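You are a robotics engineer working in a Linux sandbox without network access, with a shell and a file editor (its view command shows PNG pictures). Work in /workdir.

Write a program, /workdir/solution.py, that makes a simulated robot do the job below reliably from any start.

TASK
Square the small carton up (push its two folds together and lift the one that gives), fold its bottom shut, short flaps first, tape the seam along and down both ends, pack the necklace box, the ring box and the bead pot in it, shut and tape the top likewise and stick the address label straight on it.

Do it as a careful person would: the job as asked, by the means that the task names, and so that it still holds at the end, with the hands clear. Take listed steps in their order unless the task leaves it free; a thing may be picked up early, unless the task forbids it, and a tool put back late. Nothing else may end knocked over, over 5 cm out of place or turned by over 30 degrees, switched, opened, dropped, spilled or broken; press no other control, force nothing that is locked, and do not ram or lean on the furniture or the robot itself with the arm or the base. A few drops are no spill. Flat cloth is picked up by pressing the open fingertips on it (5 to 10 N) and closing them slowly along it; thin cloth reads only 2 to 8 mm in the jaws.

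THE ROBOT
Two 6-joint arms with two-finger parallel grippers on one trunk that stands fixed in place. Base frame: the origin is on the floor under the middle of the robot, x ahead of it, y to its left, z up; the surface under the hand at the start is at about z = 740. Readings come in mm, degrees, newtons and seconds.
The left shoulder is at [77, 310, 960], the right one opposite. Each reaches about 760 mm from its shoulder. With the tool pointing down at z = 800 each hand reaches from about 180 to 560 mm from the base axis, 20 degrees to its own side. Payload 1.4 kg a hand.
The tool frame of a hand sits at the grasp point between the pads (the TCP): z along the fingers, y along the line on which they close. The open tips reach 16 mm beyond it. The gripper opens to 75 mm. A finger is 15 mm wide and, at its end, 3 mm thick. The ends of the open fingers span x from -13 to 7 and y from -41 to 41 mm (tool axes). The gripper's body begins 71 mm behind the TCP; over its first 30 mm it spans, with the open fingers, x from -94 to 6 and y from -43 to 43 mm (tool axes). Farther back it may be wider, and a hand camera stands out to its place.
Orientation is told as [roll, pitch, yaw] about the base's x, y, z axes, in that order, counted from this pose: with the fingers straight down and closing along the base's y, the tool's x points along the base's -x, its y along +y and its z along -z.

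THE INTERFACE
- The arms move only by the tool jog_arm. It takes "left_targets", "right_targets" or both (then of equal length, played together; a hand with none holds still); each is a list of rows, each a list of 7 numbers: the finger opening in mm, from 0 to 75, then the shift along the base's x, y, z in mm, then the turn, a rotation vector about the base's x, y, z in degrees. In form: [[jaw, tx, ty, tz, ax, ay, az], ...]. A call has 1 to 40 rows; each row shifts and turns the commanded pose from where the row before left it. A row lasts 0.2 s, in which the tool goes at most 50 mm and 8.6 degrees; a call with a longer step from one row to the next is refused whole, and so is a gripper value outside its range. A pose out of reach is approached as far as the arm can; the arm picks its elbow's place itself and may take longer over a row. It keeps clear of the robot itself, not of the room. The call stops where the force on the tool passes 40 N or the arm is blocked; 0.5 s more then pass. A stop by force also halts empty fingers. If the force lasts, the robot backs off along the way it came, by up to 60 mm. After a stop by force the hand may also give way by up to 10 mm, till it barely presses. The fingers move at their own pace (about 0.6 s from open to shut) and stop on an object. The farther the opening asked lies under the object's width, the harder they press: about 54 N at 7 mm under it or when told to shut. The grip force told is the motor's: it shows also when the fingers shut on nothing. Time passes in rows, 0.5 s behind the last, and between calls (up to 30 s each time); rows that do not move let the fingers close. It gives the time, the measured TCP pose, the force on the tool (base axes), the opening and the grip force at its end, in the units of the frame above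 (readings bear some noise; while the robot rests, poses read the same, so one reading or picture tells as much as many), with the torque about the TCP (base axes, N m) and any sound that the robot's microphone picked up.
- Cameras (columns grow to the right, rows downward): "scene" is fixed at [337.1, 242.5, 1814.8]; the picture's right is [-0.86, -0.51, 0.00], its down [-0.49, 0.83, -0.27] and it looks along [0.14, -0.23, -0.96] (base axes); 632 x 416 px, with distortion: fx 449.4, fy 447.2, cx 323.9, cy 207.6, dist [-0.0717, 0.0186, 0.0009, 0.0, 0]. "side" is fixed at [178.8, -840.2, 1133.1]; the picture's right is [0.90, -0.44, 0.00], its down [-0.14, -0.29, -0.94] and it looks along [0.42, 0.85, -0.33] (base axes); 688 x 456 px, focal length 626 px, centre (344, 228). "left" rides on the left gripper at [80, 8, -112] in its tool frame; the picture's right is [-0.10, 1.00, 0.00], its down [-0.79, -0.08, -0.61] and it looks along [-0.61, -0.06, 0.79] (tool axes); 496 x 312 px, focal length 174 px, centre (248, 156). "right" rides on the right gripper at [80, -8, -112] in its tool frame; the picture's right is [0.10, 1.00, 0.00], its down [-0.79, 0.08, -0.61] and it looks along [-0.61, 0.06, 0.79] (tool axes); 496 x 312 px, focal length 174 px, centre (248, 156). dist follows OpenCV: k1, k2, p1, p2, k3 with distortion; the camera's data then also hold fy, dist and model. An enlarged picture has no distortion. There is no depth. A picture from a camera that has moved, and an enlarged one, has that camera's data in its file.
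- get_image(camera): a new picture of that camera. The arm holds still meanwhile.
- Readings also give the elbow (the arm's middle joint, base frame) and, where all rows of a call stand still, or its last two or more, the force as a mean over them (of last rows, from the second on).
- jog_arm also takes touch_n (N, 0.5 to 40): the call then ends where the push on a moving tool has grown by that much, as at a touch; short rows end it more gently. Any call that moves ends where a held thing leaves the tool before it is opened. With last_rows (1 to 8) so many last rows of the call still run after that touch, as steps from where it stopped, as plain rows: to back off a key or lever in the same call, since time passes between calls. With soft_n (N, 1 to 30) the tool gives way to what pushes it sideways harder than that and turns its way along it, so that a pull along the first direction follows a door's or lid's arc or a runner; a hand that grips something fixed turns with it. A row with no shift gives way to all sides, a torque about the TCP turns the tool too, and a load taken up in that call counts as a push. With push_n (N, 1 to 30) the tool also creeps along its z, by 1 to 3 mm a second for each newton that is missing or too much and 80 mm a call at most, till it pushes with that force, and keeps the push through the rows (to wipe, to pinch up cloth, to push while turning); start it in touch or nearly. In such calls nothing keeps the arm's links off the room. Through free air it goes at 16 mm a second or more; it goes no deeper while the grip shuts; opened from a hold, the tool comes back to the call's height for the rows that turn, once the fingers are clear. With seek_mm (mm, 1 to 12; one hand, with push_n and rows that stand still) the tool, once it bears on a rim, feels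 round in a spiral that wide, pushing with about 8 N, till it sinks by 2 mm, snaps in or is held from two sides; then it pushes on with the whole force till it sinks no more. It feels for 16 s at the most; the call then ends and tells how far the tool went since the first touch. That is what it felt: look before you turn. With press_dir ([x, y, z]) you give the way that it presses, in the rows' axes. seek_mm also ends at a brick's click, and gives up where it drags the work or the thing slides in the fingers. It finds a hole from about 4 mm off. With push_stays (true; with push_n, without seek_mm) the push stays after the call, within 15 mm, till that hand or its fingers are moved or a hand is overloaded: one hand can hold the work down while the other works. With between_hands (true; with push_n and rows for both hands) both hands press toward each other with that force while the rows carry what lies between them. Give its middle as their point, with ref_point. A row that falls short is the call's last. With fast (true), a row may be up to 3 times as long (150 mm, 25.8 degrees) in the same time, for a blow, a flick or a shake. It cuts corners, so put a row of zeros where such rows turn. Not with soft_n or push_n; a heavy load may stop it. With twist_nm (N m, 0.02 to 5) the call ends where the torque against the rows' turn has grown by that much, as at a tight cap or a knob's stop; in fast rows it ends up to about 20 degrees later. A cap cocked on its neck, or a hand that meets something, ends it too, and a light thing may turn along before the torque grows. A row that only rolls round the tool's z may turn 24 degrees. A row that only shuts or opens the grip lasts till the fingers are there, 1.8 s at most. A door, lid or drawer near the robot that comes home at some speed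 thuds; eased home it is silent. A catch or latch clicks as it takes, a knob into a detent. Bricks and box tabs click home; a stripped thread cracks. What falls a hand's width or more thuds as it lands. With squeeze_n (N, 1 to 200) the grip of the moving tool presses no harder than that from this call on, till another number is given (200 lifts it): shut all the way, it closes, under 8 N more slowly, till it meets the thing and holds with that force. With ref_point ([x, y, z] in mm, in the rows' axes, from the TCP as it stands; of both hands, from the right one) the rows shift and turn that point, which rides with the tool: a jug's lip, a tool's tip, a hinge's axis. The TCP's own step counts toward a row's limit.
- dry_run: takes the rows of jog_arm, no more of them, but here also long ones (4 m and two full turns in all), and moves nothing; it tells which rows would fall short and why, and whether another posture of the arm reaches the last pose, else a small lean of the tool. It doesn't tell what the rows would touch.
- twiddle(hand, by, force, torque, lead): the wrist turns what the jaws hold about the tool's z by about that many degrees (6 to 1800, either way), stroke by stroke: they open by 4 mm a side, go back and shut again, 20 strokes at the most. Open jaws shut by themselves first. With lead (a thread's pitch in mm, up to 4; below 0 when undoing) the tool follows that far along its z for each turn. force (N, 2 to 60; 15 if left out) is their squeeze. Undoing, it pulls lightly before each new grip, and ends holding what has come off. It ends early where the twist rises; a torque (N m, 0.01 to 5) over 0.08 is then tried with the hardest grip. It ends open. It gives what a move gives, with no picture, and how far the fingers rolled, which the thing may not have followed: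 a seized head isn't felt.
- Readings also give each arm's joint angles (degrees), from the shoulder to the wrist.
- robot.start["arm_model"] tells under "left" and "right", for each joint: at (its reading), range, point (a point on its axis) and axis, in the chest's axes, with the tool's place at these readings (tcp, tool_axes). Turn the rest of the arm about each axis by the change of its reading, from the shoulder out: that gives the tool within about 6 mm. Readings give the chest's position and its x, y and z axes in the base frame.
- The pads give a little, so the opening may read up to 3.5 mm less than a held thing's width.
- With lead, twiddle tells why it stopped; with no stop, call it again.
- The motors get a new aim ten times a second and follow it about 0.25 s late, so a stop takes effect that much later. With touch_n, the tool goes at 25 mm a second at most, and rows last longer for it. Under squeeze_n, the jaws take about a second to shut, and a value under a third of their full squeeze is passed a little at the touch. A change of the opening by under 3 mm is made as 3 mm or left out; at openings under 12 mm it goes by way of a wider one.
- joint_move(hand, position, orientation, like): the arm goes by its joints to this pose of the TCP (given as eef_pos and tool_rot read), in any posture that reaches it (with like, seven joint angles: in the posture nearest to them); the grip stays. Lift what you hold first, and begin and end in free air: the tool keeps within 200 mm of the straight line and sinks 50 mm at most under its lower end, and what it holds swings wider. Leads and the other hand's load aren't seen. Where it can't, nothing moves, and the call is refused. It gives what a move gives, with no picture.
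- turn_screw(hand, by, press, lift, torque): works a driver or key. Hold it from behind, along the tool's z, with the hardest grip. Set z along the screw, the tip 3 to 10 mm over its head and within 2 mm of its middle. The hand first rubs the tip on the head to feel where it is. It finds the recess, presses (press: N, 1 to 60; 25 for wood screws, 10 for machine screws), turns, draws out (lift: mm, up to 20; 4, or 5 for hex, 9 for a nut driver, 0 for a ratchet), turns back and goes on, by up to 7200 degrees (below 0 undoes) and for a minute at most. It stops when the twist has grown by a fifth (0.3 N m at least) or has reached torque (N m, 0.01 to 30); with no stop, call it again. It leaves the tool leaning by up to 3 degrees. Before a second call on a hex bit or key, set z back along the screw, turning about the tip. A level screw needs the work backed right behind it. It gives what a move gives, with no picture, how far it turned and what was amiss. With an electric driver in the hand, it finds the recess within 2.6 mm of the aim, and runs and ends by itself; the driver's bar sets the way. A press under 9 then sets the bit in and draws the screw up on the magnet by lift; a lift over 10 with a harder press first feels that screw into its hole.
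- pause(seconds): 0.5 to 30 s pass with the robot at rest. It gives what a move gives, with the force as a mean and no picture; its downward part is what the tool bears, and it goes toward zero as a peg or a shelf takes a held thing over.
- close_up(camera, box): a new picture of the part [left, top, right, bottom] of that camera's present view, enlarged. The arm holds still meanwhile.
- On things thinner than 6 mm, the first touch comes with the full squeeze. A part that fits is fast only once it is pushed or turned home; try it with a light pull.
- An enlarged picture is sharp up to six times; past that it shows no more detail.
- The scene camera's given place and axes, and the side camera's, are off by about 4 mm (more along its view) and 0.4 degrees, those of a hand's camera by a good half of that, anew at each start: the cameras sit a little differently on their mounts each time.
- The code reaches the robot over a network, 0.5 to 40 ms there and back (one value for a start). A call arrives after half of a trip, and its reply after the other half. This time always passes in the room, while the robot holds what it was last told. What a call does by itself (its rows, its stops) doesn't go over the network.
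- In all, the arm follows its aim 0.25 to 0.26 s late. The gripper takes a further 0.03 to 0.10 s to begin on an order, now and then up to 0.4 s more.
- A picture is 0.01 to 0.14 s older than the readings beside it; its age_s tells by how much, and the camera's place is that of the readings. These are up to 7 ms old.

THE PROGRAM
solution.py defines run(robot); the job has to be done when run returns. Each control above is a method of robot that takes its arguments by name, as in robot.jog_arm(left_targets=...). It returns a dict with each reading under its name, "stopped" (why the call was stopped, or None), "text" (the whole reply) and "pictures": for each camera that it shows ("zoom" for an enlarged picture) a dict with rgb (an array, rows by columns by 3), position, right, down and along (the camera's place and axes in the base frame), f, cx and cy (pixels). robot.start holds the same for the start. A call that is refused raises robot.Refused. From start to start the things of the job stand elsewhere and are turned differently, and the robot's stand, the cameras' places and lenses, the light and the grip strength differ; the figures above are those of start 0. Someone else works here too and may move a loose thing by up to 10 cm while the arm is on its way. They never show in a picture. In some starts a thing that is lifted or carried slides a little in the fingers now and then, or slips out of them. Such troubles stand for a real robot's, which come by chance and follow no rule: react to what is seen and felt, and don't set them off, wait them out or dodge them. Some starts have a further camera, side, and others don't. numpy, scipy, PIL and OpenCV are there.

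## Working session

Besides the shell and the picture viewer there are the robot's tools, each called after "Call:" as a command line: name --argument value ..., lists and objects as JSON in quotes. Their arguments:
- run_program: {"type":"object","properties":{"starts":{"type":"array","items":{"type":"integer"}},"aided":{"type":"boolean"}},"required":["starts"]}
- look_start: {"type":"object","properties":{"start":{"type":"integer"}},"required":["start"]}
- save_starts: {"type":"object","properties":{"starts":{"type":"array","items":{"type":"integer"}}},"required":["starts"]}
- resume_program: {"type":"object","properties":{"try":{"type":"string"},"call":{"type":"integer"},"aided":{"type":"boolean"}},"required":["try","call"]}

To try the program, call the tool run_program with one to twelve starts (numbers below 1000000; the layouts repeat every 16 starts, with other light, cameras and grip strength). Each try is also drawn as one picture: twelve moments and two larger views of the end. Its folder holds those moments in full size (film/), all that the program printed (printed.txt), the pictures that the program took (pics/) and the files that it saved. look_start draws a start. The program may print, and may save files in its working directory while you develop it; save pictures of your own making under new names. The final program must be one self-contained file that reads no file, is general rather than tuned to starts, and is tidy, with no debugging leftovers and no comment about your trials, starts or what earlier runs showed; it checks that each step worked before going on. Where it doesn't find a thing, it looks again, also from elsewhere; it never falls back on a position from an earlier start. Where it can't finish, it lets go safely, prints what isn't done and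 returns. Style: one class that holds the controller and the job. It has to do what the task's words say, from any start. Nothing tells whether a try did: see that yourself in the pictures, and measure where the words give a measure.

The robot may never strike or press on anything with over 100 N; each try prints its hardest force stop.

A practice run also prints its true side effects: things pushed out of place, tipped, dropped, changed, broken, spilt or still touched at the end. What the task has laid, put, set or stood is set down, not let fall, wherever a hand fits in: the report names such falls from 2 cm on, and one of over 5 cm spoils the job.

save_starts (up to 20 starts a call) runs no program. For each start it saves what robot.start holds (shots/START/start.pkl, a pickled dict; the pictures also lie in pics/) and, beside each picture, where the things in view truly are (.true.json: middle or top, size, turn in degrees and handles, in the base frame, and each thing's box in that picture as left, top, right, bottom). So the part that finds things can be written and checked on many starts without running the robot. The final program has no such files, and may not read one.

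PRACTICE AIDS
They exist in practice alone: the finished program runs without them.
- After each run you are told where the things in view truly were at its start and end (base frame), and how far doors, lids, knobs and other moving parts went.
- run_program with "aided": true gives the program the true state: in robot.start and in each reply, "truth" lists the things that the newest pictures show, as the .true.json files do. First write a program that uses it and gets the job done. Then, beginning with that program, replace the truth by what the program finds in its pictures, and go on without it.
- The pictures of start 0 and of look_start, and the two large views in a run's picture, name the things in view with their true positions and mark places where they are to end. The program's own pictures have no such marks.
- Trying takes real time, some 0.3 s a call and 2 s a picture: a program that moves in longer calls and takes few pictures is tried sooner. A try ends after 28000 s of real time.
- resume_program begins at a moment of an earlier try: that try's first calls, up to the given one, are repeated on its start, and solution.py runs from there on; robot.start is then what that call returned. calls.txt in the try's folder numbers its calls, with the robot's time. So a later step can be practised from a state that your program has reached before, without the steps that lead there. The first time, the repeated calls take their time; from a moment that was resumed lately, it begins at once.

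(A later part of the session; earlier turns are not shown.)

```bash
cd /workdir && cat src/06_things.py src/10_motion.py
```

```text
# -------------------------------------------------------------------- the things
# A thing's pose begins with x, y and yaw; its shape is a list of convex parts.

def placed(parts, x, y, yaw):
    return [part @ turn(Z, yaw).T + vec(x, y, TABLE) for part in parts]


def disc(x, y, radius, heights):
    return np.array([vec(x, y, z) + radius * level(a) for a in range(0, 360, 15) for z in heights])


def rigid(*parts):
    return lambda pose: placed(parts, *pose[:3])


def tipping(axis, *parts):
    """The shape of a thing that may have fallen over about an axis; its pose ends with the angle of that."""
    def shape(pose):
        tipped = [part @ turn(axis, pose[3]).T for part in parts]
        block = around(np.vstack(tipped), 0)
        return placed([part - block.p + Z * block.half for part in tipped], *pose[:3])

    return shape


def size_of(name, pose):
    return np.ptp(np.vstack(KINDS[name].shape((0, 0, 0, *pose[3:]))), axis=0)


def period_of(name, pose):
    return 180 if name in GOODS and pose[3] else KINDS[name].period


def panel(x0, z0, x1, z1, half):
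    return np.vstack([grid((x,), (-half, half), (z - 1.7, z + 1.7)) for x, z in ((x0, z0), (x1, z1))])


def carton(pose):
    """The opened carton: the middle of its walls (x, y, yaw of the seam), its tilt about the seam, how far its walls
    are off square, and how far its flaps are folded in: the upper ones (left, right, near, far), all lower ones."""
    x, y, yaw, tilt, skewed, *upper, lower = pose
    parts = []
    for out, (half, reach, hinge), angle in zip((-X, X, -Y, Y), ((72, 101.7, 47),) * 2 + ((102, 71.7, 50.5),) * 2, upper):
        along = np.cross(Z, out) * half
        for knots in ([(0, -hinge), (0, hinge)], *([(0, end * hinge), (70 * sin(a), end * (hinge + 70 * cos(a)))]
                                                   for end, a in ((1, angle), (-1, lower)))):
            parts.append(np.array([out * (reach - inward) + Z * z for inward, z in knots])[:, None]
                         + grid((-1, 1), (-1.7, 1.7), (-1.2, 1.2)) @ np.array([along, out, Z]))
    form = turn(X, -tilt) @ np.array([[1, -sin(skewed), 0], [0, cos(skewed), 0], [0, 0, 1]])
    parts = np.reshape(parts, (12, 16, 3)) @ form.T
    return placed(parts - Z * parts[..., 2].min(), x, y, yaw)


def carton_edges(view, pose):
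    """The pixels at which a view shows the edges of the standing carton's walls and flaps."""
    sheets = []
    for (wall, upper, lower), angle in zip(np.reshape(carton(pose), (4, 3, 2, 2, 4, 3)).mean(axis=4), pose[5:9]):
        foot = wall[0] if pose[9] else lower[1]
        sheets += [((wall[1, 0], *foot, wall[1, 1]), False), ((upper[0, 0], *upper[1], upper[0, 1]), bool(angle > 25))]
    canvas = np.zeros(view.light.shape, np.uint8)
    for points, closed in sorted(sheets, key=lambda sheet: np.mean(sheet[0], axis=0)[2]):
        outline = np.round((project(view, np.array(points)) - 0.5) * 16).astype(np.int32)
        cv2.fillConvexPoly(canvas, outline, 0, cv2.LINE_8, 4)
        cv2.polylines(canvas, [outline], closed, 1, 3, cv2.LINE_8, 4)
    return canvas > 0


def drum(x, z, radius, ys):
    return disc(x, z, radius, ys)[:, [0, 2, 1]]


# The tape gun's frame lies in the roller: x forward, y along the roller, z up as it is used.
# Its parts from one side to the other: the hub, the loose tape, the roller, the handle, the roll, the hub again and the steel plate.
GUN = (drum(-103.5, 57.3, 37.7, (-27.5,)), np.vstack([grid((x,), (-24, 24), (z,)) for x, z in ((-55, 81), (-12, -6))]),
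       drum(0, 0, 13, (-25, 25)), grid((-293, -164), (-15, 15), (19, 41)), drum(-103.5, 57.3, 54.5, (-27, 24)), drum(-103.5, 57.3, 37.7, (24.5,)),
       np.vstack([grid((x,), (26, 29), zs) for x, zs in ((-183, (20, 70)), (-90, (14, 70)), (8, (-10, 5)))]))


def gun_frame(pose, up=0.0):
    """The frame of the gun that is up above the table; its pose ends with its roll and its pitch, both 0 if it lies on its plate."""
    G = turn(Z, pose[2]) @ turn(Y, pose[4]) @ turn(X, pose[3] - 90)
    return vec(*pose[:2] - G[:2] @ vec(-142, 0, 52), TABLE + up - (np.vstack(GUN) @ G[2]).min()), G


def gun(pose):
    roller, G = gun_frame(pose)
    return [roller + part @ G.T for part in GUN]


def ramp(values, low, high):
    return np.clip((values - low) / (high - low), 0, 1)


def patch_size(mask):
    """For each pixel of a mask, how many pixels its patch has."""
    _, patches, stats, _ = cv2.connectedComponentsWithStats(mask.astype(np.uint8))
    return stats[patches, cv2.CC_STAT_AREA]


def paler(view, low, high):
    """What is paler than the table top, as far as the exposure lets that show; glare on the table itself is left out."""
    pale = ramp(view.light, min(low, view.glare - 0.09), min(high, view.glare - 0.02)).astype(np.float32)
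    glaring = (pale > 0) & (patch_size(pale > 0) > 0.1 * pale.size)
    return pale * ~glaring


def table_colour(view):
    return (np.hypot(view.red, view.yellow) < 0.075) & (np.abs(view.light) < 0.45)


def card_colour(view):
    return ramp(view.yellow, 0.11, 0.18) * ramp(view.red, 0.1, 0.16) * ramp(view.red, 1.0, 0.8)


def label_colour(view):
    """The label is white, and its print counts as part of it."""
    white = cv2.morphologyEx(paler(view, 0.1, 0.22), cv2.MORPH_CLOSE, cv2.getStructuringElement(cv2.MORPH_ELLIPSE, (7, 7)))
    return np.where(patch_size(white < 0.9) < 2500, 1, white)


def gun_colour(view):
    """The gun's handle and hub are red, and its tape is brown."""
    return np.maximum(ramp(view.red - np.maximum(view.yellow, 0), 0.2, 0.3), 0.4 * ramp(np.minimum(view.red, view.yellow + 0.05), 0.17, 0.27))


def pot_colour(view):
    """The pot's lid is pale, and the beads in it are pink."""
    pink = view.red - view.yellow
    return (1 - card_colour(view)) * np.maximum.reduce([
        paler(view, 0.25, 0.35), ramp(pink, 0.035, 0.065) * ramp(view.light, -0.8, -0.6), ramp(pink, -0.02, 0.03) * ramp(view.red, 0.1, 0.16)])


# For each thing: its shape, how much a pixel looks like it, after how many degrees it looks the same again,
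# the ends of its pose in all the ways that it may rest, and the shades of its parts.
# The flat carton's pose is the middle of the wall that lies on the table, heading for the fold that has to come up.
Kind = namedtuple("Kind", "shape colour period rests shades", defaults=([()], None))
KINDS = {
    "tape gun": Kind(gun, gun_colour, 360, [(0, 0), (180, -5), (90, -6), (-90, -20)], (1, 0.4, 0.4, 1, 0.4, 1, 0)),
    "flat carton": Kind(rigid(panel(-97.5, 1.7, 99, 1.7, 121), panel(99, 1.7, 237, 6.5, 116.5), panel(-97, 5.5, 41, 10.5, 116.5),
                              panel(41, 11, 237.5, 11, 121), panel(-100, 3, 240, 9, 50)), card_colour, 180),
    "carton": Kind(carton, card_colour, 180),
    "feeder": Kind(rigid(grid((-60, 60), (-60, 60), (0, 73))),
                   lambda view: np.maximum(ramp(view.light, -0.45, -0.65), 0.8 * label_colour(view)), 90),
    "label": Kind(rigid(grid((-45, 45), (-30, 30), (75,))), label_colour, 180),
    "necklace box": Kind(tipping(X, grid((-70, 70), (-22, 22), (0, 26))),
                         lambda view: ramp(view.yellow - view.red, 0.1, 0.18) * ramp(view.yellow, 0.14, 0.22), 180, [(0,), (90,)]),
    "ring box": Kind(tipping(Y, grid((-25, 25), (-25, 25), (0, 36))),
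                     lambda view: np.maximum(ramp(view.yellow, -0.06, -0.14) * ramp(view.light, -0.2, -0.4),
                                             ramp(view.light, -0.7, -0.9)), 90, [(0,), (90,)]),
    "bead pot": Kind(tipping(Y, disc(0, 0, 24, (50, 55)), disc(0, 0, 22, (0, 36))), pot_colour, 15, [(0,), (90,)]),
}
# Grips on the gun's handle: the hand's slant, its camera's side (1: towards the roll) and the place along the gun.
TAPING_GRIP = 17, 1, -192
GUN_GRIPS = (25, -1, -208), TAPING_GRIP, (38, -1, -202), (10, -1, -222), (0, 1, -196), (-20, 1, -210)
GUN_ROUTE = vec(440, -440, 90, 0, 22), vec(440, -440, 180, 0, 22)        # its poses while it is turned round for taping
LABEL_ROOM = grid((-48, 48), (-33, 33), (45, 80))   # what the hands have to keep out of at the label on its feeder
LABEL_HEIGHT = TABLE + 75
FIXED = ("feeder", "label", "tape gun")
# How each of the goods goes into the carton: its place along and across the seam, the side of the hand's camera,
# the hand's tilt and lean, and how deep and how far off its middle it is gripped.
Stow = namedtuple("Stow", "along across side tilt lean depth offset")
GOODS = {"necklace box": Stow(-10, 30, -1, 3, 10, 12, 0), "ring box": Stow(39, -26, 1, 10, -5, 13, 14),
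         "bead pot": Stow(-21, -26, -1, 10, -5, 14, 0)}
# The table, the part of it where the instructions stand, and the robot's stand.
ROOM = [Block(vec(1000, 0, 0), np.eye(3), vec(780, 2000, TABLE)), Block(vec(1020, -200, TABLE), np.eye(3), vec(300, 450, 280)),
        Block(vec(0, 0, 460), np.eye(3), vec(110, 400, 480))]
MIDDLE = 480, -100, 0              # the pose from which a search of the whole table sets out
# The upper flaps in the order of folding: where the carton's pose holds their angle, and from which angle on they count as folded.
FLAPS = {"right": (6, 46), "left": (5, 46), "far": (8, 26), "near": (7, 26)}
# Where the carton stands (x, y, the yaw of its seam) to have its bottom and its top folded, to be taped, and to be rolled over.
FOLDING = vec(465, -175, -54), vec(484, -192, -56)
TAPING = vec(442, -104, -37)
LYING = vec(480, -160, -65)        # where it is best stood up from
ROLLING = vec(432, -192, -54), vec(425, -212, -54), vec(430, -235, -54)
WORK = np.vstack([disc(*place[:2], share * radius, (TABLE + 8,))                  # the part of the table that all this takes
                  for place, radius in ((TAPING, 175), (FOLDING[1], 130), (ROLLING[1], 150)) for share in (0.3, 0.55, 0.8, 1)])
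HANDOVER = np.vstack([disc(385, 45, radius, (TABLE + 8,)) for radius in (20, 50, 80, 105)])         # the part that both hands reach


class Packer:
    def __init__(self, robot):
        self.robot = robot
        self.read = dict(robot.start)
        self.scene = robot.start["pictures"]["scene"]
        self.scene_error = NONE                                     # how far the scene camera is taken to be off its given place
        self.skew = {hand: np.zeros(12) for hand in SIDE}
        self.held = {hand: np.zeros((0, 3)) for hand in SIDE}       # points of what a hand carries, in its frame
        self.poses, self.things = {}, {}                            # what stands on the table, and blocks around it
        self.taken = {}                                             # for a hand: what it carries, from where, and the way there
        self.gun_home = self.grip = self.pinch = None               # where the tape gun lay; how it and the label are held
        self.rolling = None                                         # the place for rolling the carton over
        self.former = None                                          # the carton's pose before the last step
        self.fussy = False                                          # whether, after a failure, it has to stand more exactly
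        self.retry = 0                                              # how often the present step has failed before
        self.surveyed, self.seams, self.packed, self.labelled = False, 0, {}, False        # how far the job has got
        self.creased = set()                                        # the flaps that have been bent, each with its end's number
        self.top = None                                             # the table top's outline
        self.tints = {}                                             # the table top's colour in each camera
        self.overlooked = Counter()                                 # how often a hand's camera has missed a thing
        self.asked, self.way = {}, {}                               # the pose asked of each arm, and what it is meant to give
        self.adrift = set()                                         # the arms whose asked pose is only roughly known
        for hand in SIDE:
            self.take_over(hand, min(75.0, self.read[hand + "_width"]))

    # ---------------------------------------------------------------- moving

    def call(self, name, **arguments):
        reply = getattr(self.robot, name)(**arguments)
        self.read.update(reply)
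        return reply

    def reading(self, hand):
        turned = Rotation.from_euler("xyz", self.read[hand + "_tool_rot"], degrees=True).as_matrix()
        return np.array(self.read[hand + "_eef_pos"], float), turned @ DOWN

    def place(self, hand, q):
        """Where the tool truly is when the motors read these angles."""
        p, R = chain(hand, q + self.skew[hand][:6])[2:]
        return p + self.skew[hand][6:9], R

    def joints(self, hand, way):
        """The motors' angles that truly bring the tool to a way."""
        return joints_for(hand, way.p - self.skew[hand][6:9], way.R) - self.skew[hand][:6]

    def pose(self, hand):
        return self.place(hand, joints_for(hand, *self.reading(hand)))

    def tip(self, hand, at=TIP):
        p, R = self.pose(hand)
        return p + R @ at

    def width(self, hand):
        return self.read[hand + "_width"]

    def strayed(self, hand):
        """Whether something keeps the hand from its way."""
        return norm(self.pose(hand)[0] - self.way[hand].p) > 35

    def take_over(self, hand, jaw):
        """Go on from where the hand is, as the robot does after a stop."""
        self.asked[hand] = self.reading(hand)
        self.way[hand] = Way(*self.pose(hand), jaw, NONE, NONE)
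        self.adrift.update(SIDE)

    def anchor(self, hand):
        """Rows only shift the asked pose, so name it outright once the hand is in free air again."""
        p, R = self.asked[hand]
        self.call("joint_move", hand=hand, position=p.tolist(), like=list(self.read[hand + "_joint angles"]),
                  orientation=Rotation.from_matrix(R @ DOWN).as_euler("xyz", degrees=True).tolist())
        self.adrift.remove(hand)

    def command(self, hand, way):
        """The pose to ask of the soft arm so that it comes to lie, and to push, as the way says."""
        q = self.joints(hand, way)
        points, hinges, p, _ = chain(hand, q)
        give = np.degrees((np.cross(hinges, p - points) @ way.force / 1000 + hinges @ way.torque) / STIFF)
        q = q + give * LAG / max(norm(chain(hand, q + give)[2] - p), LAG)
        wanted = chain(hand, q)[2]
        low, high = np.maximum(RANGE[:, 0] + 1.5, vec(-180, -180, BEND + 6, -180, -180, -180)), RANGE[:, 1] - 1.5
        for _ in range(3):                  # at a joint's end the others make up for the place
            if (q >= low).all() and (q <= high).all():
                break
            q = np.clip(q, low, high)
            points, hinges, p, _ = chain(hand, q)
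            slopes = np.radians(np.cross(hinges, p - points)).T * ((q > low) & (q < high))
            q = q + np.linalg.solve(slopes.T @ slopes + np.diag([1.0, 1, 1, 4, 4, 4]), slopes.T @ (wanted - p))
        return chain(hand, np.clip(q, low, high))[2:]

    def move(self, left=None, right=None, speed=200.0, spin=40.0, rest=0, **options):
        """Take the hands through their ways together, on straight lines."""
        plans = {hand: [ways] if isinstance(ways, Way) else list(ways)
                 for hand, ways in (("left", left), ("right", right)) if ways is not None}
        stations = {hand: [(self.way[hand], self.asked[hand])] for hand in plans}
        for k in range(max(map(len, plans.values()))):
            legs = {hand: (stations[hand][-1][0], plans[hand][min(k, len(plans[hand]) - 1)]) for hand in plans}
            seconds = max(max(norm(b.p - a.p) / speed, norm(turn_vector(b.R @ a.R.T)) / spin,
                              norm(self.command(hand, b)[0] - self.command(hand, a)[0]) / speed)
                          for hand, (a, b) in legs.items())
            count = max(1, int(np.ceil(seconds / 0.2 - 1e-6)))
            for step in range(1, count + 1):
                self.add_station(stations, {hand: between(*legs[hand], step / count) for hand in plans})
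        for line in stations.values():
            line += line[-1:] * rest
        for first in range(0, len(next(iter(stations.values()))) - 1, 40):
            self.play({hand: line[first:first + 41] for hand, line in stations.items()}, options)

    def go(self, hand, ways, **options):
        self.move(**{hand: ways}, **options)

    def add_station(self, stations, ways):
        """Append one step for each hand, cut into as many rows as the robot's limits ask for."""
        goals = {hand: self.command(hand, way) for hand, way in ways.items()}
        starts = {hand: stations[hand][-1][1] for hand in ways}
        steps = {hand: (goals[hand][0] - starts[hand][0], turn_vector(goals[hand][1] @ starts[hand][1].T)) for hand in ways}
        count = int(max(max(norm(shift) / 49, norm(twist) / 8.5) for shift, twist in steps.values())) + 1
        for hand, (shift, twist) in steps.items():
            p, R = starts[hand]
            stations[hand] += [(ways[hand], (p + shift * k / count, turn(twist, k / count) @ R)) for k in range(1, count + 1)]

    def play(self, stations, options):
        rows = {hand + "_targets": [[float(way.jaw), *map(float, p - p0), *map(float, turn_vector(R @ R0.T))]
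                                    for (_, (p0, R0)), (way, (p, R)) in zip(line, line[1:])]
                for hand, line in stations.items()}
        reply = self.call("jog_arm", **rows, **options)
        short = re.search(r"out of reach[^\n]*?row (\d+)", reply["text"])
        for hand, line in stations.items():
            self.way[hand], self.asked[hand] = line[min(int(short.group(1)), len(line) - 1) if short else -1]
            if reply["stopped"]:
                self.take_over(hand, self.way[hand].jaw)
        if reply["stopped"] or short:
            raise Trouble(f"an arm was stopped ({reply['stopped'] or 'out of reach'})")

    def shifted(self, hand, by=NONE, **changes):
        """The hand's present way, shifted and without its push."""
        return self.way[hand]._replace(**{"p": self.way[hand].p + by, "force": NONE, "torque": NONE, **changes})

    def settle(self, hand, way, at=TIP, within=1.5):
        """Go to a way through free air, and make up for what the joints' friction leaves over."""
        aim = way
        for _ in range(3):
            self.go(hand, aim, speed=100, rest=1)
            miss = way.p + way.R @ at - self.tip(hand, at)
            if norm(miss) < within or norm(miss) > 15:
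                break
            aim = aim._replace(p=aim.p + miss)
        return aim.p - way.p

    # ---------------------------------------------------------------- finding a path

    def hand_points(self, hand, p, R, jaw):
        return np.vstack([p + np.vstack([*hand_parts(jaw), self.held[hand]]) @ R.T, wrist_motor(hand, p, R)])

    def room(self, hand, q, jaw):
        """How far a posture keeps from each obstacle, less the distance that is wanted there."""
        other, way = OTHER[hand], self.way[OTHER[hand]]
        p, R = self.place(hand, q)
        points, theirs = np.vstack([self.hand_points(hand, p, R, jaw), p + TIPS @ R.T]), self.hand_points(other, *way[:3])
        arm, their_arm = spine(hand, q), spine(other, self.joints(other, way))
        return vec(*[min(outside(points, block) - 22, outside(arm[14:], block) - 55)
                     for block in sum(self.things.values(), ROOM)],
                   norm(arm[:, None] - their_arm).min() - 165, norm(points[:, None] - theirs).min() - 40,
                   norm(points[:, None] - their_arm).min() - 70, norm(theirs[:, None] - arm).min() - 70,
                   norm(points[:, None] - arm[:14]).min() - 70, 3 * leeway(hand, q) - 9)

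    def fits(self, hand, way):
        return self.room(hand, self.joints(hand, way), way.jaw).min() > 0

    def others(self, *names):
        return [other for other in self.things if other not in names]

    def gap(self, points, names):
        """How far some points keep from the named things."""
        return min([outside(points, block) for name in names for block in self.things.get(name, ())] + [100])

    def ease(self, hand, ways, names=()):
        """The least leeway of the arm, or the least gap between the hand and the named things, in some ways."""
        return min(min(leeway(hand, self.joints(hand, way)), self.gap(self.hand_points(hand, *way[:3]), names)) for way in ways)

    def reaching(self, hand, points, R):
        """Tool axes that are tilted outwards just enough to reach all of some points with the fingertips."""
        across = np.cross(unit((points[0] - vec(60, 300 * SIDE[hand], 0)) * vec(1, 1, 0)), Z)
        tilted = [turn(across, tilt) @ R for tilt in range(0, 46, 3)]
        return max(tilted, key=lambda R: min(self.ease(hand, [touch(point, R) for point in points]), 7))

    def path(self, hand, goal, upright, via):
        """Ways that lead to a goal around all obstacles: those given, or others that turn the joints evenly."""
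        start = self.way[hand]
        ends = [self.joints(hand, way) for way in (start, goal)]
        if leeway(hand, ends[1]) < 0:
            raise Trouble(f"the {hand} arm can't reach its goal")
        jaws = [self.width(hand)] * 2 if len(self.held[hand]) else [max(start.jaw, goal.jaw), goal.jaw]
        least = [np.minimum(self.room(hand, q, jaw), 0) - 3 for q, jaw in zip(ends, jaws)]

        def postures(knots, step):
            return [q for a, b in zip(knots, knots[1:]) for q in np.linspace(a, b, int(np.abs(b - a).max() / step) + 2)[1:]]

        def clear(q, slack):
            R = self.place(hand, q)[1]
            if upright and (R @ start.R.T)[2, 2] < cos(35):
                return False
            away = [np.abs(q - end).max() for end in ends]
            wanted = np.minimum(*[np.minimum(low + 0.8 * angle, 0) for low, angle in zip(least, away)])
            wanted[:-1] = np.minimum(wanted[:-1], -slack)
            return (self.room(hand, q, jaws[np.argmin(away)]) >= wanted).all()

        def raised(way, height, aside=NONE):
            inward = unit((vec(60, 300 * SIDE[hand], 0) - way.p) * vec(1, 1, 0))
            return self.joints(hand, way._replace(p=way.p + aside + Z * height + inward * 0.4 * max(height - 80, 0)))

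        if via and all(clear(self.joints(hand, way), 9) for way in via):
            return via
        if via: log('via blocked')
        random = np.random.default_rng(0)
        routes = [[]] + [[raised(start, a), raised(goal, b)] for a, b in product((0, 50, 110, 160, 210), repeat=2)]
        routes += [[raised(start, a, 60 * level(bearing)), raised(goal, b, 60 * level(bearing) * (b > 100))]
                   for a, b, bearing in product((80, 160, 220), (0, 50, 160), range(0, 360, 60))]
        routes += [[(ends[0] + ends[1]) / 2 + random.normal(size=6) * vec(15, 25, 25, 30, 25, 10) * (1 + k / 400)] for k in range(600)]
        routes += [[end + random.normal(size=6) * vec(15, 20, 20, 25, 20, 10) for end in ends] for _ in range(900)]
        routes = [[ends[0], *route, ends[1]] for route in routes]
        routes.sort(key=lambda knots: norm(np.diff(knots, axis=0) * vec(2, 2, 2, 1, 1, 0.5)).sum())
        for slack, knots in product((0, 9), routes):
            if all(clear(q, slack) for part in (knots[1:-1], postures(knots, 15), postures(knots, 3)) for q in part):
                places = [self.place(hand, q) for q in postures(knots, 8)]
                return [between(start, goal, (k + 1) / len(places))._replace(p=p, R=R) for k, (p, R) in enumerate(places[:-1])]
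        raise Trouble(f"no free path for the {hand} arm")

    def travel(self, hand, goal, upright=False, via=()):
        """Go to a way through free air; upright keeps the hand's load level."""
        self.go(hand, [*self.path(hand, goal, upright, via), goal], speed=240, spin=42)
        if self.strayed(hand):
            raise Trouble(f"the {hand} hand is caught on something")
        if hand in self.adrift:
            self.anchor(hand)

    def approach(self, left, right):
        """Bring both hands to their ways, one after the other."""
        goals = {"left": left, "right": right}
        first = max(SIDE, key=lambda hand: self.room(hand, self.joints(hand, goals[hand]), goals[hand].jaw)[-6:-2].min())
        if self.room(first, self.joints(first, goals[first]), goals[first].jaw)[-6:-2].min() < -20:
            self.park(OTHER[first])
        for hand in (first, OTHER[first]):
            self.travel(hand, goals[hand])
        self.confirm()

    def park(self, *hands):
        """Take hands out of the work's and the scene camera's way."""
        for hand in hands:
            side = SIDE[hand]
            way = touch(vec(230, 540 * side, 990), turn(Z, 50 * side) @ turn(Y, -20) @ DOWN, 0 if len(self.held[hand]) else 75)
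            if norm(way.p - self.way[hand].p) > 10:
                self.travel(hand, way)
```

```bash
cd /workdir && cat src/20_look.py src/30_goods.py
```

```text
    # ---------------------------------------------------------------- looking

    def view(self, camera, picture):
        """Make a view of a picture: the camera's true place, colours against the table top's, the robot masked."""
        colour = np.log(cv2.GaussianBlur(picture["rgb"].astype(np.float32), (0, 0), 0.7) + 6)
        view = View(np.array(picture["position"]), np.column_stack([picture[key] for key in ("right", "down", "along")]),
                    picture["f"], vec(picture["cx"], picture["cy"]),
                    colour[..., 0] - colour[..., 1], colour[..., 1] - colour[..., 2], colour[..., 1])
        if camera in SIDE:
            view = self.mounted(camera, view, self.reading(camera), self.skew[camera])
        else:
            view = view._replace(p=view.p + self.scene_error)
        parts = []
        for hand in SIDE:
            p, R = self.pose(hand)
            own = hand_parts(self.width(hand))[:3 if hand == camera else 5]
            parts += [p + grown(part, 5 if hand == camera else 10) @ R.T for part in own]
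            if hand != camera:
                parts += [point + grid(*[(-50, 50)] * 3) for point in spine(hand, joints_for(hand, p, R))]
                parts += [grown(wrist_motor(hand, p, R), 12)]
        free = silhouette(view, [part for part in parts if ((part - view.p) @ view.R)[:, 2].min() > 5]) == 0
        top = silhouette(view, [grid((x, x + 50), (y, y + 50), (TABLE,)) for x in range(350, 700, 50) for y in range(-650, 400, 50)
                                if (vec(x, y, TABLE) - view.p) @ view.R[:, 2] > 80]) > 0
        top &= free & (np.abs(view.red) < 0.2) & (np.abs(view.yellow - 0.05) < 0.25) & (view.light > np.log(70))
        if top.mean() > 0.08 or camera not in self.tints:
            self.tints[camera] = [np.median(channel[top if top.any() else free]) for channel in view[4:7]]
        red, yellow, light = (channel - tint for channel, tint in zip(view[4:7], self.tints[camera]))
        return View(*view[:4], red, yellow, light, free, np.log(255 + 6) - self.tints[camera][2])

    @staticmethod
    def mounted(hand, view, reading, skew):
        """A hand camera's view, moved from its reported place to its true one."""
        p, R = chain(hand, joints_for(hand, *reading) + skew[:6])[2:]
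        change = R @ reading[1].T
        return view._replace(p=p + skew[6:9] + R @ skew[9:] + change @ (view.p - reading[0]), R=change @ view.R)

    def look(self, camera):
        return self.view(camera, self.call("get_image", camera=camera)["pictures"][camera])

    def overview(self, point=None, size=None):
        """An undistorted picture by the scene camera: of all that it sees, or of a stretch around a point."""
        whole = self.scene["rgb"].shape[1::-1]
        box = vec(0, 0, *whole)
        if point is not None:
            local = np.array([self.scene[key] for key in ("right", "down", "along")]) @ (point - self.scene["position"] - self.scene_error)
            middle = local[:2] / local[2] * self.scene["f"] + (self.scene["cx"], self.scene["cy"])
            half = np.minimum(vec(whole[0] / whole[1], 1) * self.scene["f"] * size / 2 / local[2], box[2:] / 2)
            middle = np.clip(middle, half, whole - half)
            box = np.concatenate([middle - half, middle + half])
        return self.view("scene", self.call("close_up", camera="scene", box=[int(v) for v in box])["pictures"]["zoom"])

    def viewpoints(self, hand, point, distances, heights=(50, 62, 74, 86)):
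        """Ways from which the hand's camera sees a point above the fingers, with their joint angles."""
        found = []
        for distance, height, bearing, roll in product(distances, heights, range(0, 360, 20), range(0, 360, 30)):
            towards = level(bearing) * cos(height) - Z * sin(height)
            R = axes(towards, level(roll) + Z * 0.01) @ turn(Y, 10)
            way = touch(point - towards * distance, R, 75, at=LENS)
            q = self.joints(hand, way)
            if (q > RANGE[:, 0] + 10).all() and (q < RANGE[:, 1] - 10).all() and q[2] > BEND + 25:
                found.append((way, q))
        return found

    def look_at(self, hand, point, distance, wish=lambda way: 0.0, **options):
        """Take a picture of a point with a hand, from the nearest good place."""
        here = self.joints(hand, self.way[hand])
        choices = self.viewpoints(hand, point, (distance, distance * 1.2), **options)
        for way, _ in sorted(choices, key=lambda choice: wish(choice[0]) + 0.3 * norm(choice[1] - here)):
            if self.fits(hand, way):
                self.travel(hand, way)
                return self.look(hand)
        raise Trouble(f"the {hand} hand finds no place to look from")

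    def know(self, name, pose):
        """Keep a thing's pose and a block around it; None takes it off the table."""
        self.poses.pop(name, None)
        self.things.pop(name, None)
        if pose is not None:
            parts = placed([LABEL_ROOM], *pose) if name == "label" else KINDS[name].shape(pose)
            parts = parts[2:5] if name == "tape gun" else [np.vstack(parts)]
            self.poses[name], self.things[name] = vec(*pose), [around(part, pose[2]) for part in parts]

    def sight(self, view, name, but=()):
        """A view with the mask of a thing's colour, and where neither the robot nor another thing interferes."""
        others = [grown(part, 4)
                  for other, pose in self.poses.items() if other not in (name, *but) for part in KINDS[other].shape(pose)]
        mask = KINDS[name].colour(view)
        known = view.free & (silhouette(view, [part for part in others if ((part - view.p) @ view.R[:, 2]).min() > 5]) == 0)
        if name == "carton" and self.packed:
            inside = silhouette(view, placed([grid((-88, 88), (-58, 58), (0, 62))], *self.poses["carton"][:3]))
            mask, known = np.maximum(mask, inside), known & ~((inside > 0) & table_colour(view))
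        if name in ("bead pot", "ring box", "feeder", "carton"):
            known &= silhouette(view, self.patches(view, limit=1000 if name == "feeder" else 720)) > 0
        return view, mask, known

    def patches(self, view, near=None, within=None, limit=1000):
        """Squares that cover the table top, or its part near a point, in front of a camera."""
        middles = grid(np.arange(200, limit, 20), np.arange(-900, 800, 20), (TABLE,))
        middles = middles[(middles - view.p) @ view.R[:, 2] > 40]
        if near is not None:
            middles = middles[norm(middles[:, :2] - near[:2]) < within]
        return [middle + grid((-10, 10), (-10, 10), (0,)) for middle in middles if self.inland(middle) > 10]

    def inland(self, point):
        """How far a point lies inside the table top's outline."""
        return cv2.pointPolygonTest(self.top, (float(point[0]), float(point[1])), True)

    def find_table(self, *views):
        sheet = np.stack(np.meshgrid(np.arange(0, 1300, 4.0), np.arange(-1100, 1000, 4.0), TABLE), axis=-1)[:, :, 0]
        plain = np.any([(sample(view, table_colour(view) & view.free, sheet) > 0.5) & (norm(sheet - view.p) < 2 * (view.p[2] - TABLE))
                        for view in views], axis=0)
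        plain = cv2.morphologyEx(plain.astype(np.uint8), cv2.MORPH_OPEN, np.ones((5, 5)))
        _, regions, stats, _ = cv2.connectedComponentsWithStats(plain)
        if len(stats) < 2:
            raise Trouble("the table isn't seen")
        self.top = cv2.convexHull(sheet[regions == 1 + stats[1:, cv2.CC_STAT_AREA].argmax()][:, :2].astype(np.float32))

    def locate(self, name, views, guess, within=0, spread=(12, 12, 6), turns=None, but=()):
        """A thing's pose in some views, looked for within a distance of a guess; and how badly it matches."""
        kind = KINDS[name]
        sights = [self.sight(view, name, but) for view in views]
        if within:
            turns = period_of(name, guess) / 2 if turns is None else turns
            region = self.patches(views[0], vec(*guess), within)
            guess = search(sights[0], kind.shape, guess, guess[2] + np.arange(-turns, turns + 1, 7.5), region, kind.shades)
        pose, _, misfit = fit(sights, kind.shape, guess, spread, shades=kind.shades)
        if name == "tape gun":              # the roll alone doesn't tell how the gun is turned
            (roller, G), (view, mask, known) = gun_frame(pose), sights[0]
            handle = sample(view, mask * known, roller + grid(range(-285, -184, 10), (0,), (30,))[None] @ G.T)
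            misfit = max(misfit, 0.55 * ((handle > 0.7).sum() < 3))
        return pose, misfit

    def spot(self, name, view, guess, within):
        """Locate a thing in a view, whichever way up it is."""
        found = []
        for rest, reach in product(sorted(KINDS[name].rests, key=lambda rest: rest != tuple(guess[3:])), (0, within)):
            pose, misfit = self.locate(name, [view], (*guess[:3], *rest), reach, but=("flat carton",) * (name in GOODS))
            found.append((pose, misfit + 0.04 * any(rest)))
            if misfit < 0.12:
                break
        return min(found, key=lambda each: each[1])

    def hunt(self, name, guess=(), gone=False):
        """Find a thing anywhere on the table: with the scene camera, or else with the hands' cameras.

        If it has been seen to be gone from the guess, the scene camera isn't believed to see it there."""
        self.know(name, None)
        view = self.overview()
        pose, misfit = self.spot(name, view, guess if len(guess) else MIDDLE, 1500)
        likely = [pose[:2]] if misfit < 0.6 else [vec(*guess[:2])] if len(guess) else []
        misfit += gone and norm(pose[:2] - guess[:2]) < 20

        def remoteness(place):
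            shown = sample(view, view.free, vec(*place, 0) + grid(*[range(-120, 121, 40)] * 2, (TABLE,))[None]).mean()
            return 600 * shown + sum(norm(place - other) for other in likely)

        places = likely + sorted(map(np.array, product((400, 580), range(-560, 400, 180))), key=remoteness)
        while misfit > 0.4 and places:
            pose, misfit = self.glance(name, places.pop(0), pose[2])
        if misfit > 0.4:
            raise Trouble(f"the {name} isn't found")
        self.know(name, pose)
        return pose

    def glance(self, name, place, yaw):
        """Look for a thing around a place with the nearer hand; what is seen badly or off the middle is looked at again."""
        for _ in range(3):
            hand = "left" if place[1] > -100 else "right"
            self.park(OTHER[hand])
            view = self.look_at(hand, vec(*place, TABLE), 300,        # from high up, and with the thing lying across the picture
                                lambda way: -0.5 * (way.p + way.R @ LENS)[2] - 60 * abs(way.R[:, 1] @ level(yaw)))
            pose, misfit = self.spot(name, view, (*place, yaw), 200); log('glance', place, pose, misfit)
            if misfit > 0.5 or misfit < 0.3 and norm(pose[:2] - place) < 60:
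                break
            place, yaw = pose[:2], pose[2]
        return pose, misfit

    def is_there(self, hand, name, within):
        """Measure a thing under a hand with its camera; tells whether it is about where it was thought to be.

        If that camera keeps missing what other pictures show, they are believed."""
        before, missed = self.poses[name], self.overlooked[hand, name]
        if missed > 2:
            return True
        pose, misfit = self.spot(name, self.look(hand), before, 130); log('seen', name, pose, misfit)
        if misfit > (0.5 if norm((pose - before)[:2]) < 12 else 0.35):
            self.overlooked[hand, name] += 1
            self.go(hand, self.shifted(hand, Z * 50))
            self.park(hand)
            self.hunt(name, before, gone=not missed)
            return False
        period = period_of(name, pose)
        pose[2] = nearest(pose[2], before[2], period) if period > 45 else before[2]
        self.know(name, pose)
        return norm(pose - before) < within

    def confirm(self, view=None):
        """Make sure that the carton still stands where it was measured, as far as the arms let it be seen."""
        name = "carton" if "carton" in self.poses else "flat carton"
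        middle = self.things[name][0].p
        view, card, known = self.sight(view or self.overview(middle, 620), "carton", but=("flat carton",))
        cover = silhouette(view, KINDS[name].shape(self.poses[name])) > 0
        pixel = norm(middle - view.p) / view.f
        close = cv2.blur(cover.astype(np.float32), (int(120 / pixel),) * 2) > 0.01
        loads = [grown(self.way[hand].p + load @ self.way[hand].R.T, 10) for hand, load in self.held.items() if len(load)]
        wrong = known & close & (silhouette(view, loads) == 0) & np.where(cover, table_colour(view), card > 0.5)
        wrong = cv2.morphologyEx(wrong.astype(np.uint8), cv2.MORPH_OPEN, np.ones((int(12 / pixel),) * 2)); log('confirm', round(wrong.sum() * pixel ** 2))
        if wrong.sum() * pixel ** 2 > 900:
            raise Trouble("the carton has been moved")

    def survey(self):
        """Find the table and all things on it, and learn where the hands truly are."""
        self.things["unknown"] = [Block(vec(520, 0, TABLE), np.eye(3), vec(280, 900, 75))]
        self.park(*sorted(SIDE, key=lambda hand: -SIDE[hand] * self.way[hand].p[1]))
        view = self.overview()
        self.find_table(view)
        missing = []
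        for name in ("tape gun", "flat carton", "feeder", *GOODS):
            pose, misfit = self.locate(name, [view], (*MIDDLE, *KINDS[name].rests[0]), 1500)
            if misfit < 0.4:
                self.know(name, pose)
            else:
                missing.append(name)
        if "flat carton" in missing:
            missing.remove("flat carton")
            self.hunt("flat carton")
        self.measure_flat()
        if not missing:
            del self.things["unknown"]
        for hand in SIDE:
            self.calibrate(hand)
        self.find_table(view, *map(self.look, SIDE))
        self.centre_frame()
        for name in missing:
            self.hunt(name)
        self.find_label()
        self.things.pop("unknown", None)
        sweep = grid(np.linspace(-106, 106, 9), np.linspace(-75, 150, 8), (50,))
        self.rolling = max(ROLLING, key=lambda place: min(self.gap(placed([sweep], *place)[0], FIXED), 45))
        self.surveyed = True

    def centre_frame(self):
        """What both arms seem to stand off their places is the scene camera's error: shift the frame by that."""
        by = -np.mean([skew[6:9] for skew in self.skew.values()], axis=0) * vec(1, 1, 0)
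        self.scene_error = self.scene_error + by
        self.top += by[:2].astype(np.float32)
        for hand in SIDE:
            self.skew[hand][6:9] += by
            self.way[hand] = self.shifted(hand, by)
        for name, pose in list(self.poses.items()):
            self.know(name, (*pose[:2] + by[:2], *pose[2:]))

    def measure_flat(self):
        """Measure the flat carton; the slots between its upper flaps tell which end is which."""
        x, y, yaw = self.poses["flat carton"]
        view = self.overview(vec(x, y, TABLE) + 70 * level(yaw), 520)
        pose, misfit = self.locate("flat carton", [view], (x, y, yaw), 130, turns=30)
        if misfit > 0.15:
            pose = self.hunt("flat carton", (x, y, yaw))
            view = self.overview(vec(*pose[:2], TABLE) + 70 * level(pose[2]), 520)
        ends = [pose, vec(*pose[:2] + 140 * level(pose[2])[:2], pose[2] + 180)]
        slots = grid(np.arange(33, 48), (-105, -90, -75, 75, 90, 105), (12,))
        dark = [sample(view, view.light, placed([slots], *end)[0].reshape(-1, 6, 3)).min(axis=0).mean() for end in ends]
        pose = self.locate("flat carton", [view], ends[int(np.argmin(dark))])[0]
        self.know("flat carton", (*pose[:2], nearest(pose[2], -80)))

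    def calibrate(self, hand):
        """Learn how the arm differs from its readings, from pictures of the flat carton in many postures."""
        for _ in range(3):
            pose = self.poses["flat carton"]
            choices = self.viewpoints(hand, vec(*pose[:2], TABLE) + 70 * level(pose[2]), (290, 350, 410), (38, 50, 62, 74, 86))
            choices = [choice for choice in choices if self.fits(hand, choice[0])]
            chosen, shots = [], []
            for _ in range(min(7, len(choices))):
                chosen.append(max(choices, key=lambda choice: min(
                    [norm((choice[1] - q) * vec(0.5, 1, 1, 1, 1.5, 0.6)) for _, q in chosen] or [-abs(choice[1][5])])))
            for way, _ in sorted(chosen, key=lambda choice: choice[1][5]):
                self.travel(hand, way)
                shots.append((self.look(hand), self.reading(hand)))
            self.park(hand)
            self.measure_flat()
            skew, agreeing = self.skew_from(hand, shots)
            if agreeing >= 4 and norm(self.poses["flat carton"] - pose) < 3:
                self.skew[hand] = skew
                self.way[hand] = Way(*self.place(hand, joints_for(hand, *self.asked[hand])), 75, NONE, NONE)
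                return
        raise Trouble(f"the {hand} arm can't be calibrated")

    def skew_from(self, hand, shots):
        """The skew that explains pictures of the flat carton, and how many of them agree with it."""
        parts = KINDS["flat carton"].shape(self.poses["flat carton"])

        def misses(skew):
            out = [skew / SKEW_SPREAD]
            for (view, reading), seen, weight in matches:
                true = self.mounted(hand, view, reading, skew)
                out.append(0.3 * weight @ np.concatenate([true.p - seen.p, turn_vector(true.R @ seen.R.T)]))
            return np.concatenate(out)

        skew = np.zeros(12)
        for blurs, spread, limit in (((10, 7, 4, 2), 1.0, 0.1), ((7, 4, 2), 0.6, 0.06), ((4, 2, 1, 1), 0.6, 0.03)):
            matches = []
            for shot in shots:
                view = self.mounted(hand, *shot, skew)
                change, information, misfit = fit([self.sight(view, "flat carton")], lambda _: parts, np.zeros(6),
                                                  vec(12, 12, 12, 3, 3, 3) * spread, blurs, nudged)
                if misfit < limit:
                    matches.append((shot, nudged(view, change), np.linalg.cholesky(information).T))
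            skew = least_squares(misses, skew, loss="cauchy", f_scale=1.5).x
        return skew, int((norm(misses(skew)[12:].reshape(-1, 6)) < 4).sum())

    # ---------------------------------------------------------------- handling the goods

    def grips(self, hand, name, pose, depth, tilts=range(-40, 41, 8), offsets=(0,)):
        """The ways to grip one of the goods, the best first, each with how much room it leaves."""
        _, width, height = size_of(name, pose)
        depth = 28 if pose[3] else min(depth, height - 7)
        others = self.others(name, "flat carton" * bool(pose[3]))
        found = []
        for yaw, tilt, offset in product(pose[2] + np.arange(0, 360, period_of(name, pose)), tilts, offsets):
            point = vec(*pose[:2], TABLE + height - depth) - level(yaw) * offset * (not pose[3])
            way = touch(point, grasp_axes(level(yaw), tilt), width + 20)
            ways = [way._replace(p=way.p + Z * up) for up in (0, 30, 70)]
            free = min(self.ease(hand, ways, others), min(self.hand_points(hand, *way[:3])[:, 2]) - TABLE + 2)
            found.append((min(free, 6) + 0.2 * min(self.ease(hand, ways), 20) - 0.03 * abs(tilt) - 0.08 * abs(offset), free, way))
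        return [grip[1:] for grip in sorted(found, key=lambda grip: -grip[0])]

    def pick(self, hand, name, plan):
        """Grip a thing where it is seen; plan(pose) gives the way of the grip and what is to follow."""
        for attempt in range(6):
            planned = self.poses[name]
            way, sequel = plan(planned)
            self.travel(hand, way._replace(p=way.p + Z * 70, jaw=75))
            if not self.is_there(hand, name, 7 + 3 * attempt):
                continue
            pose = self.poses[name]
            way = carried(way, planned, pose)
            self.go(hand, way._replace(p=way.p + Z * 55))
            miss = self.settle(hand, way._replace(p=way.p + Z * 40))
            if not self.is_there(hand, name, 12):
                continue
            self.go(hand, way._replace(p=way.p + miss), speed=80, rest=1)
            self.go(hand, self.shifted(hand, jaw=0), rest=5, squeeze_n=15)
            if name == "tape gun":
                self.go(hand, self.shifted(hand), rest=3, squeeze_n=200)
            if np.abs(self.width(hand) + 1 - (vec(22, 31) if name == "tape gun" else size_of(name, pose))).min() < 4:
                self.take(hand, name, pose)
                return sequel
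            self.overlooked[hand, name] = 0
            self.let_go(hand, 75)
            self.go(hand, self.shifted(hand, Z * 70))
        raise Trouble(f"the {name} can't be gripped")

    def take(self, hand, name, pose):
        """Note that a hand holds a thing that it has gripped on the table."""
        p, R = self.pose(hand)
        self.know(name, pose)
        self.held[hand] = (np.vstack([corners(block) for block in self.things[name]]) - p) @ R
        self.taken[hand] = name, pose, self.way[hand]
        self.know(name, None)

    def shift(self, name, spots):
        """Carry one of the goods to the first spot, of those that spots(pose) gives, that suits."""
        others = self.others(name)

        def plan(hand, pose):
            grips, goals = self.grips(hand, name, pose, 22, offsets=(0, 30, -30)[:3 if name == "necklace box" else 1]), spots(pose)
            for need, (free, grip) in product((5, 1), grips[:6]):
                for goal in goals if free >= need else ():
                    way = carried(grip, pose, goal)._replace(jaw=grip.jaw - 4)
                    if self.ease(hand, [way, way._replace(p=way.p + Z * 70)], others) > need:
                        return grip, (goal, way._replace(jaw=0))
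            raise Trouble(f"there is no way to move the {name}")

        hand = max(SIDE, key=lambda hand: min(self.grips(hand, name, self.poses[name], 19)[0][0], 6 if hand == "left" else 5))
        self.park(OTHER[hand])
        goal, way = self.pick(hand, name, partial(plan, hand))
        self.go(hand, self.shifted(hand, Z * 12), speed=60)
        self.set_down(hand, name, goal, way)

    def set_down(self, hand, name, pose, way):
        self.travel(hand, way._replace(p=way.p + Z * 14), upright=True)
        self.go(hand, way._replace(p=way.p + self.settle(hand, way._replace(p=way.p + Z * 8)), force=-Z), speed=30, rest=1)
        self.let_go(hand, min(self.width(hand) + 17, 75))
        self.know(name, pose)
        self.go(hand, self.shifted(hand, Z * 70))

    def let_go(self, hand, jaw):
        self.go(hand, self.shifted(hand, jaw=jaw), rest=3, squeeze_n=200)
        self.held[hand] = np.zeros((0, 3))
        self.taken.pop(hand, None)

    def vacant(self, name, pose, margin):
        """Whether a thing would stand well on the table and apart from all other things."""
        block = around(np.vstack(KINDS[name].shape(pose)), pose[2])
        points = block.p + grid(np.linspace(-1, 1, 7), (-1, 0, 1), (-1,)) * block.half @ block.R.T + Z * 4
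        return min(map(self.inland, points)) > 12 and self.gap(points, self.others(name)) > margin

    def shared_spots(self, name, pose):
        """Free spots that both hands reach."""
        goals = [vec(*goal, pose[3]) for goal in grid(range(300, 481, 20), range(-20, 121, 20), pose[2] + np.arange(-90, 91, 30))]
        goals.sort(key=lambda goal: norm((goal[:3] - (380, 35, pose[2])) * vec(1, 1, 0.2)))
        return [goal for goal in goals if self.vacant(name, goal, 25)]

    @staticmethod
    def in_zone(zone, name, pose):
        return outside(zone, around(np.vstack(KINDS[name].shape(pose)), pose[2])) < 25

    def in_the_way(self, zone, but=None):
        """Those of the goods that stand close to some points on the table."""
        return [name for name in GOODS if name != but and name in self.poses and self.in_zone(zone, name, self.poses[name])]

    def clear_away(self, zone, but=None):
        """Put the goods aside that are in the way; what the left hand doesn't reach, the right one brings nearer to it."""
        wide = grown(zone, 6)
        for _ in range(7):
            if not self.in_the_way(zone, but):
                return
            name = max(self.in_the_way(zone, but), key=lambda name: self.grips("left", name, self.poses[name], 19)[0][0])

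            def spots(pose):
                goals = [vec(*goal, pose[3]) for goal in grid(range(300, 560, 20), range(100, 460, 20), pose[2] + vec(0, -45, 45))]
                goals.sort(key=lambda goal: norm((goal - pose)[:3] * vec(1, 1, 0.3)) + 0.5 * norm(goal[:2] - (330, 120)))
                goals = [goal for goal in goals if self.vacant(name, goal, 15) and not self.in_zone(wide, name, goal)]
                goals.sort(key=lambda goal: not self.vacant(name, goal, 32))
                return goals + self.shared_spots(name, pose)

            self.shift(name, spots)
        raise Trouble("the goods can't be put aside")
```

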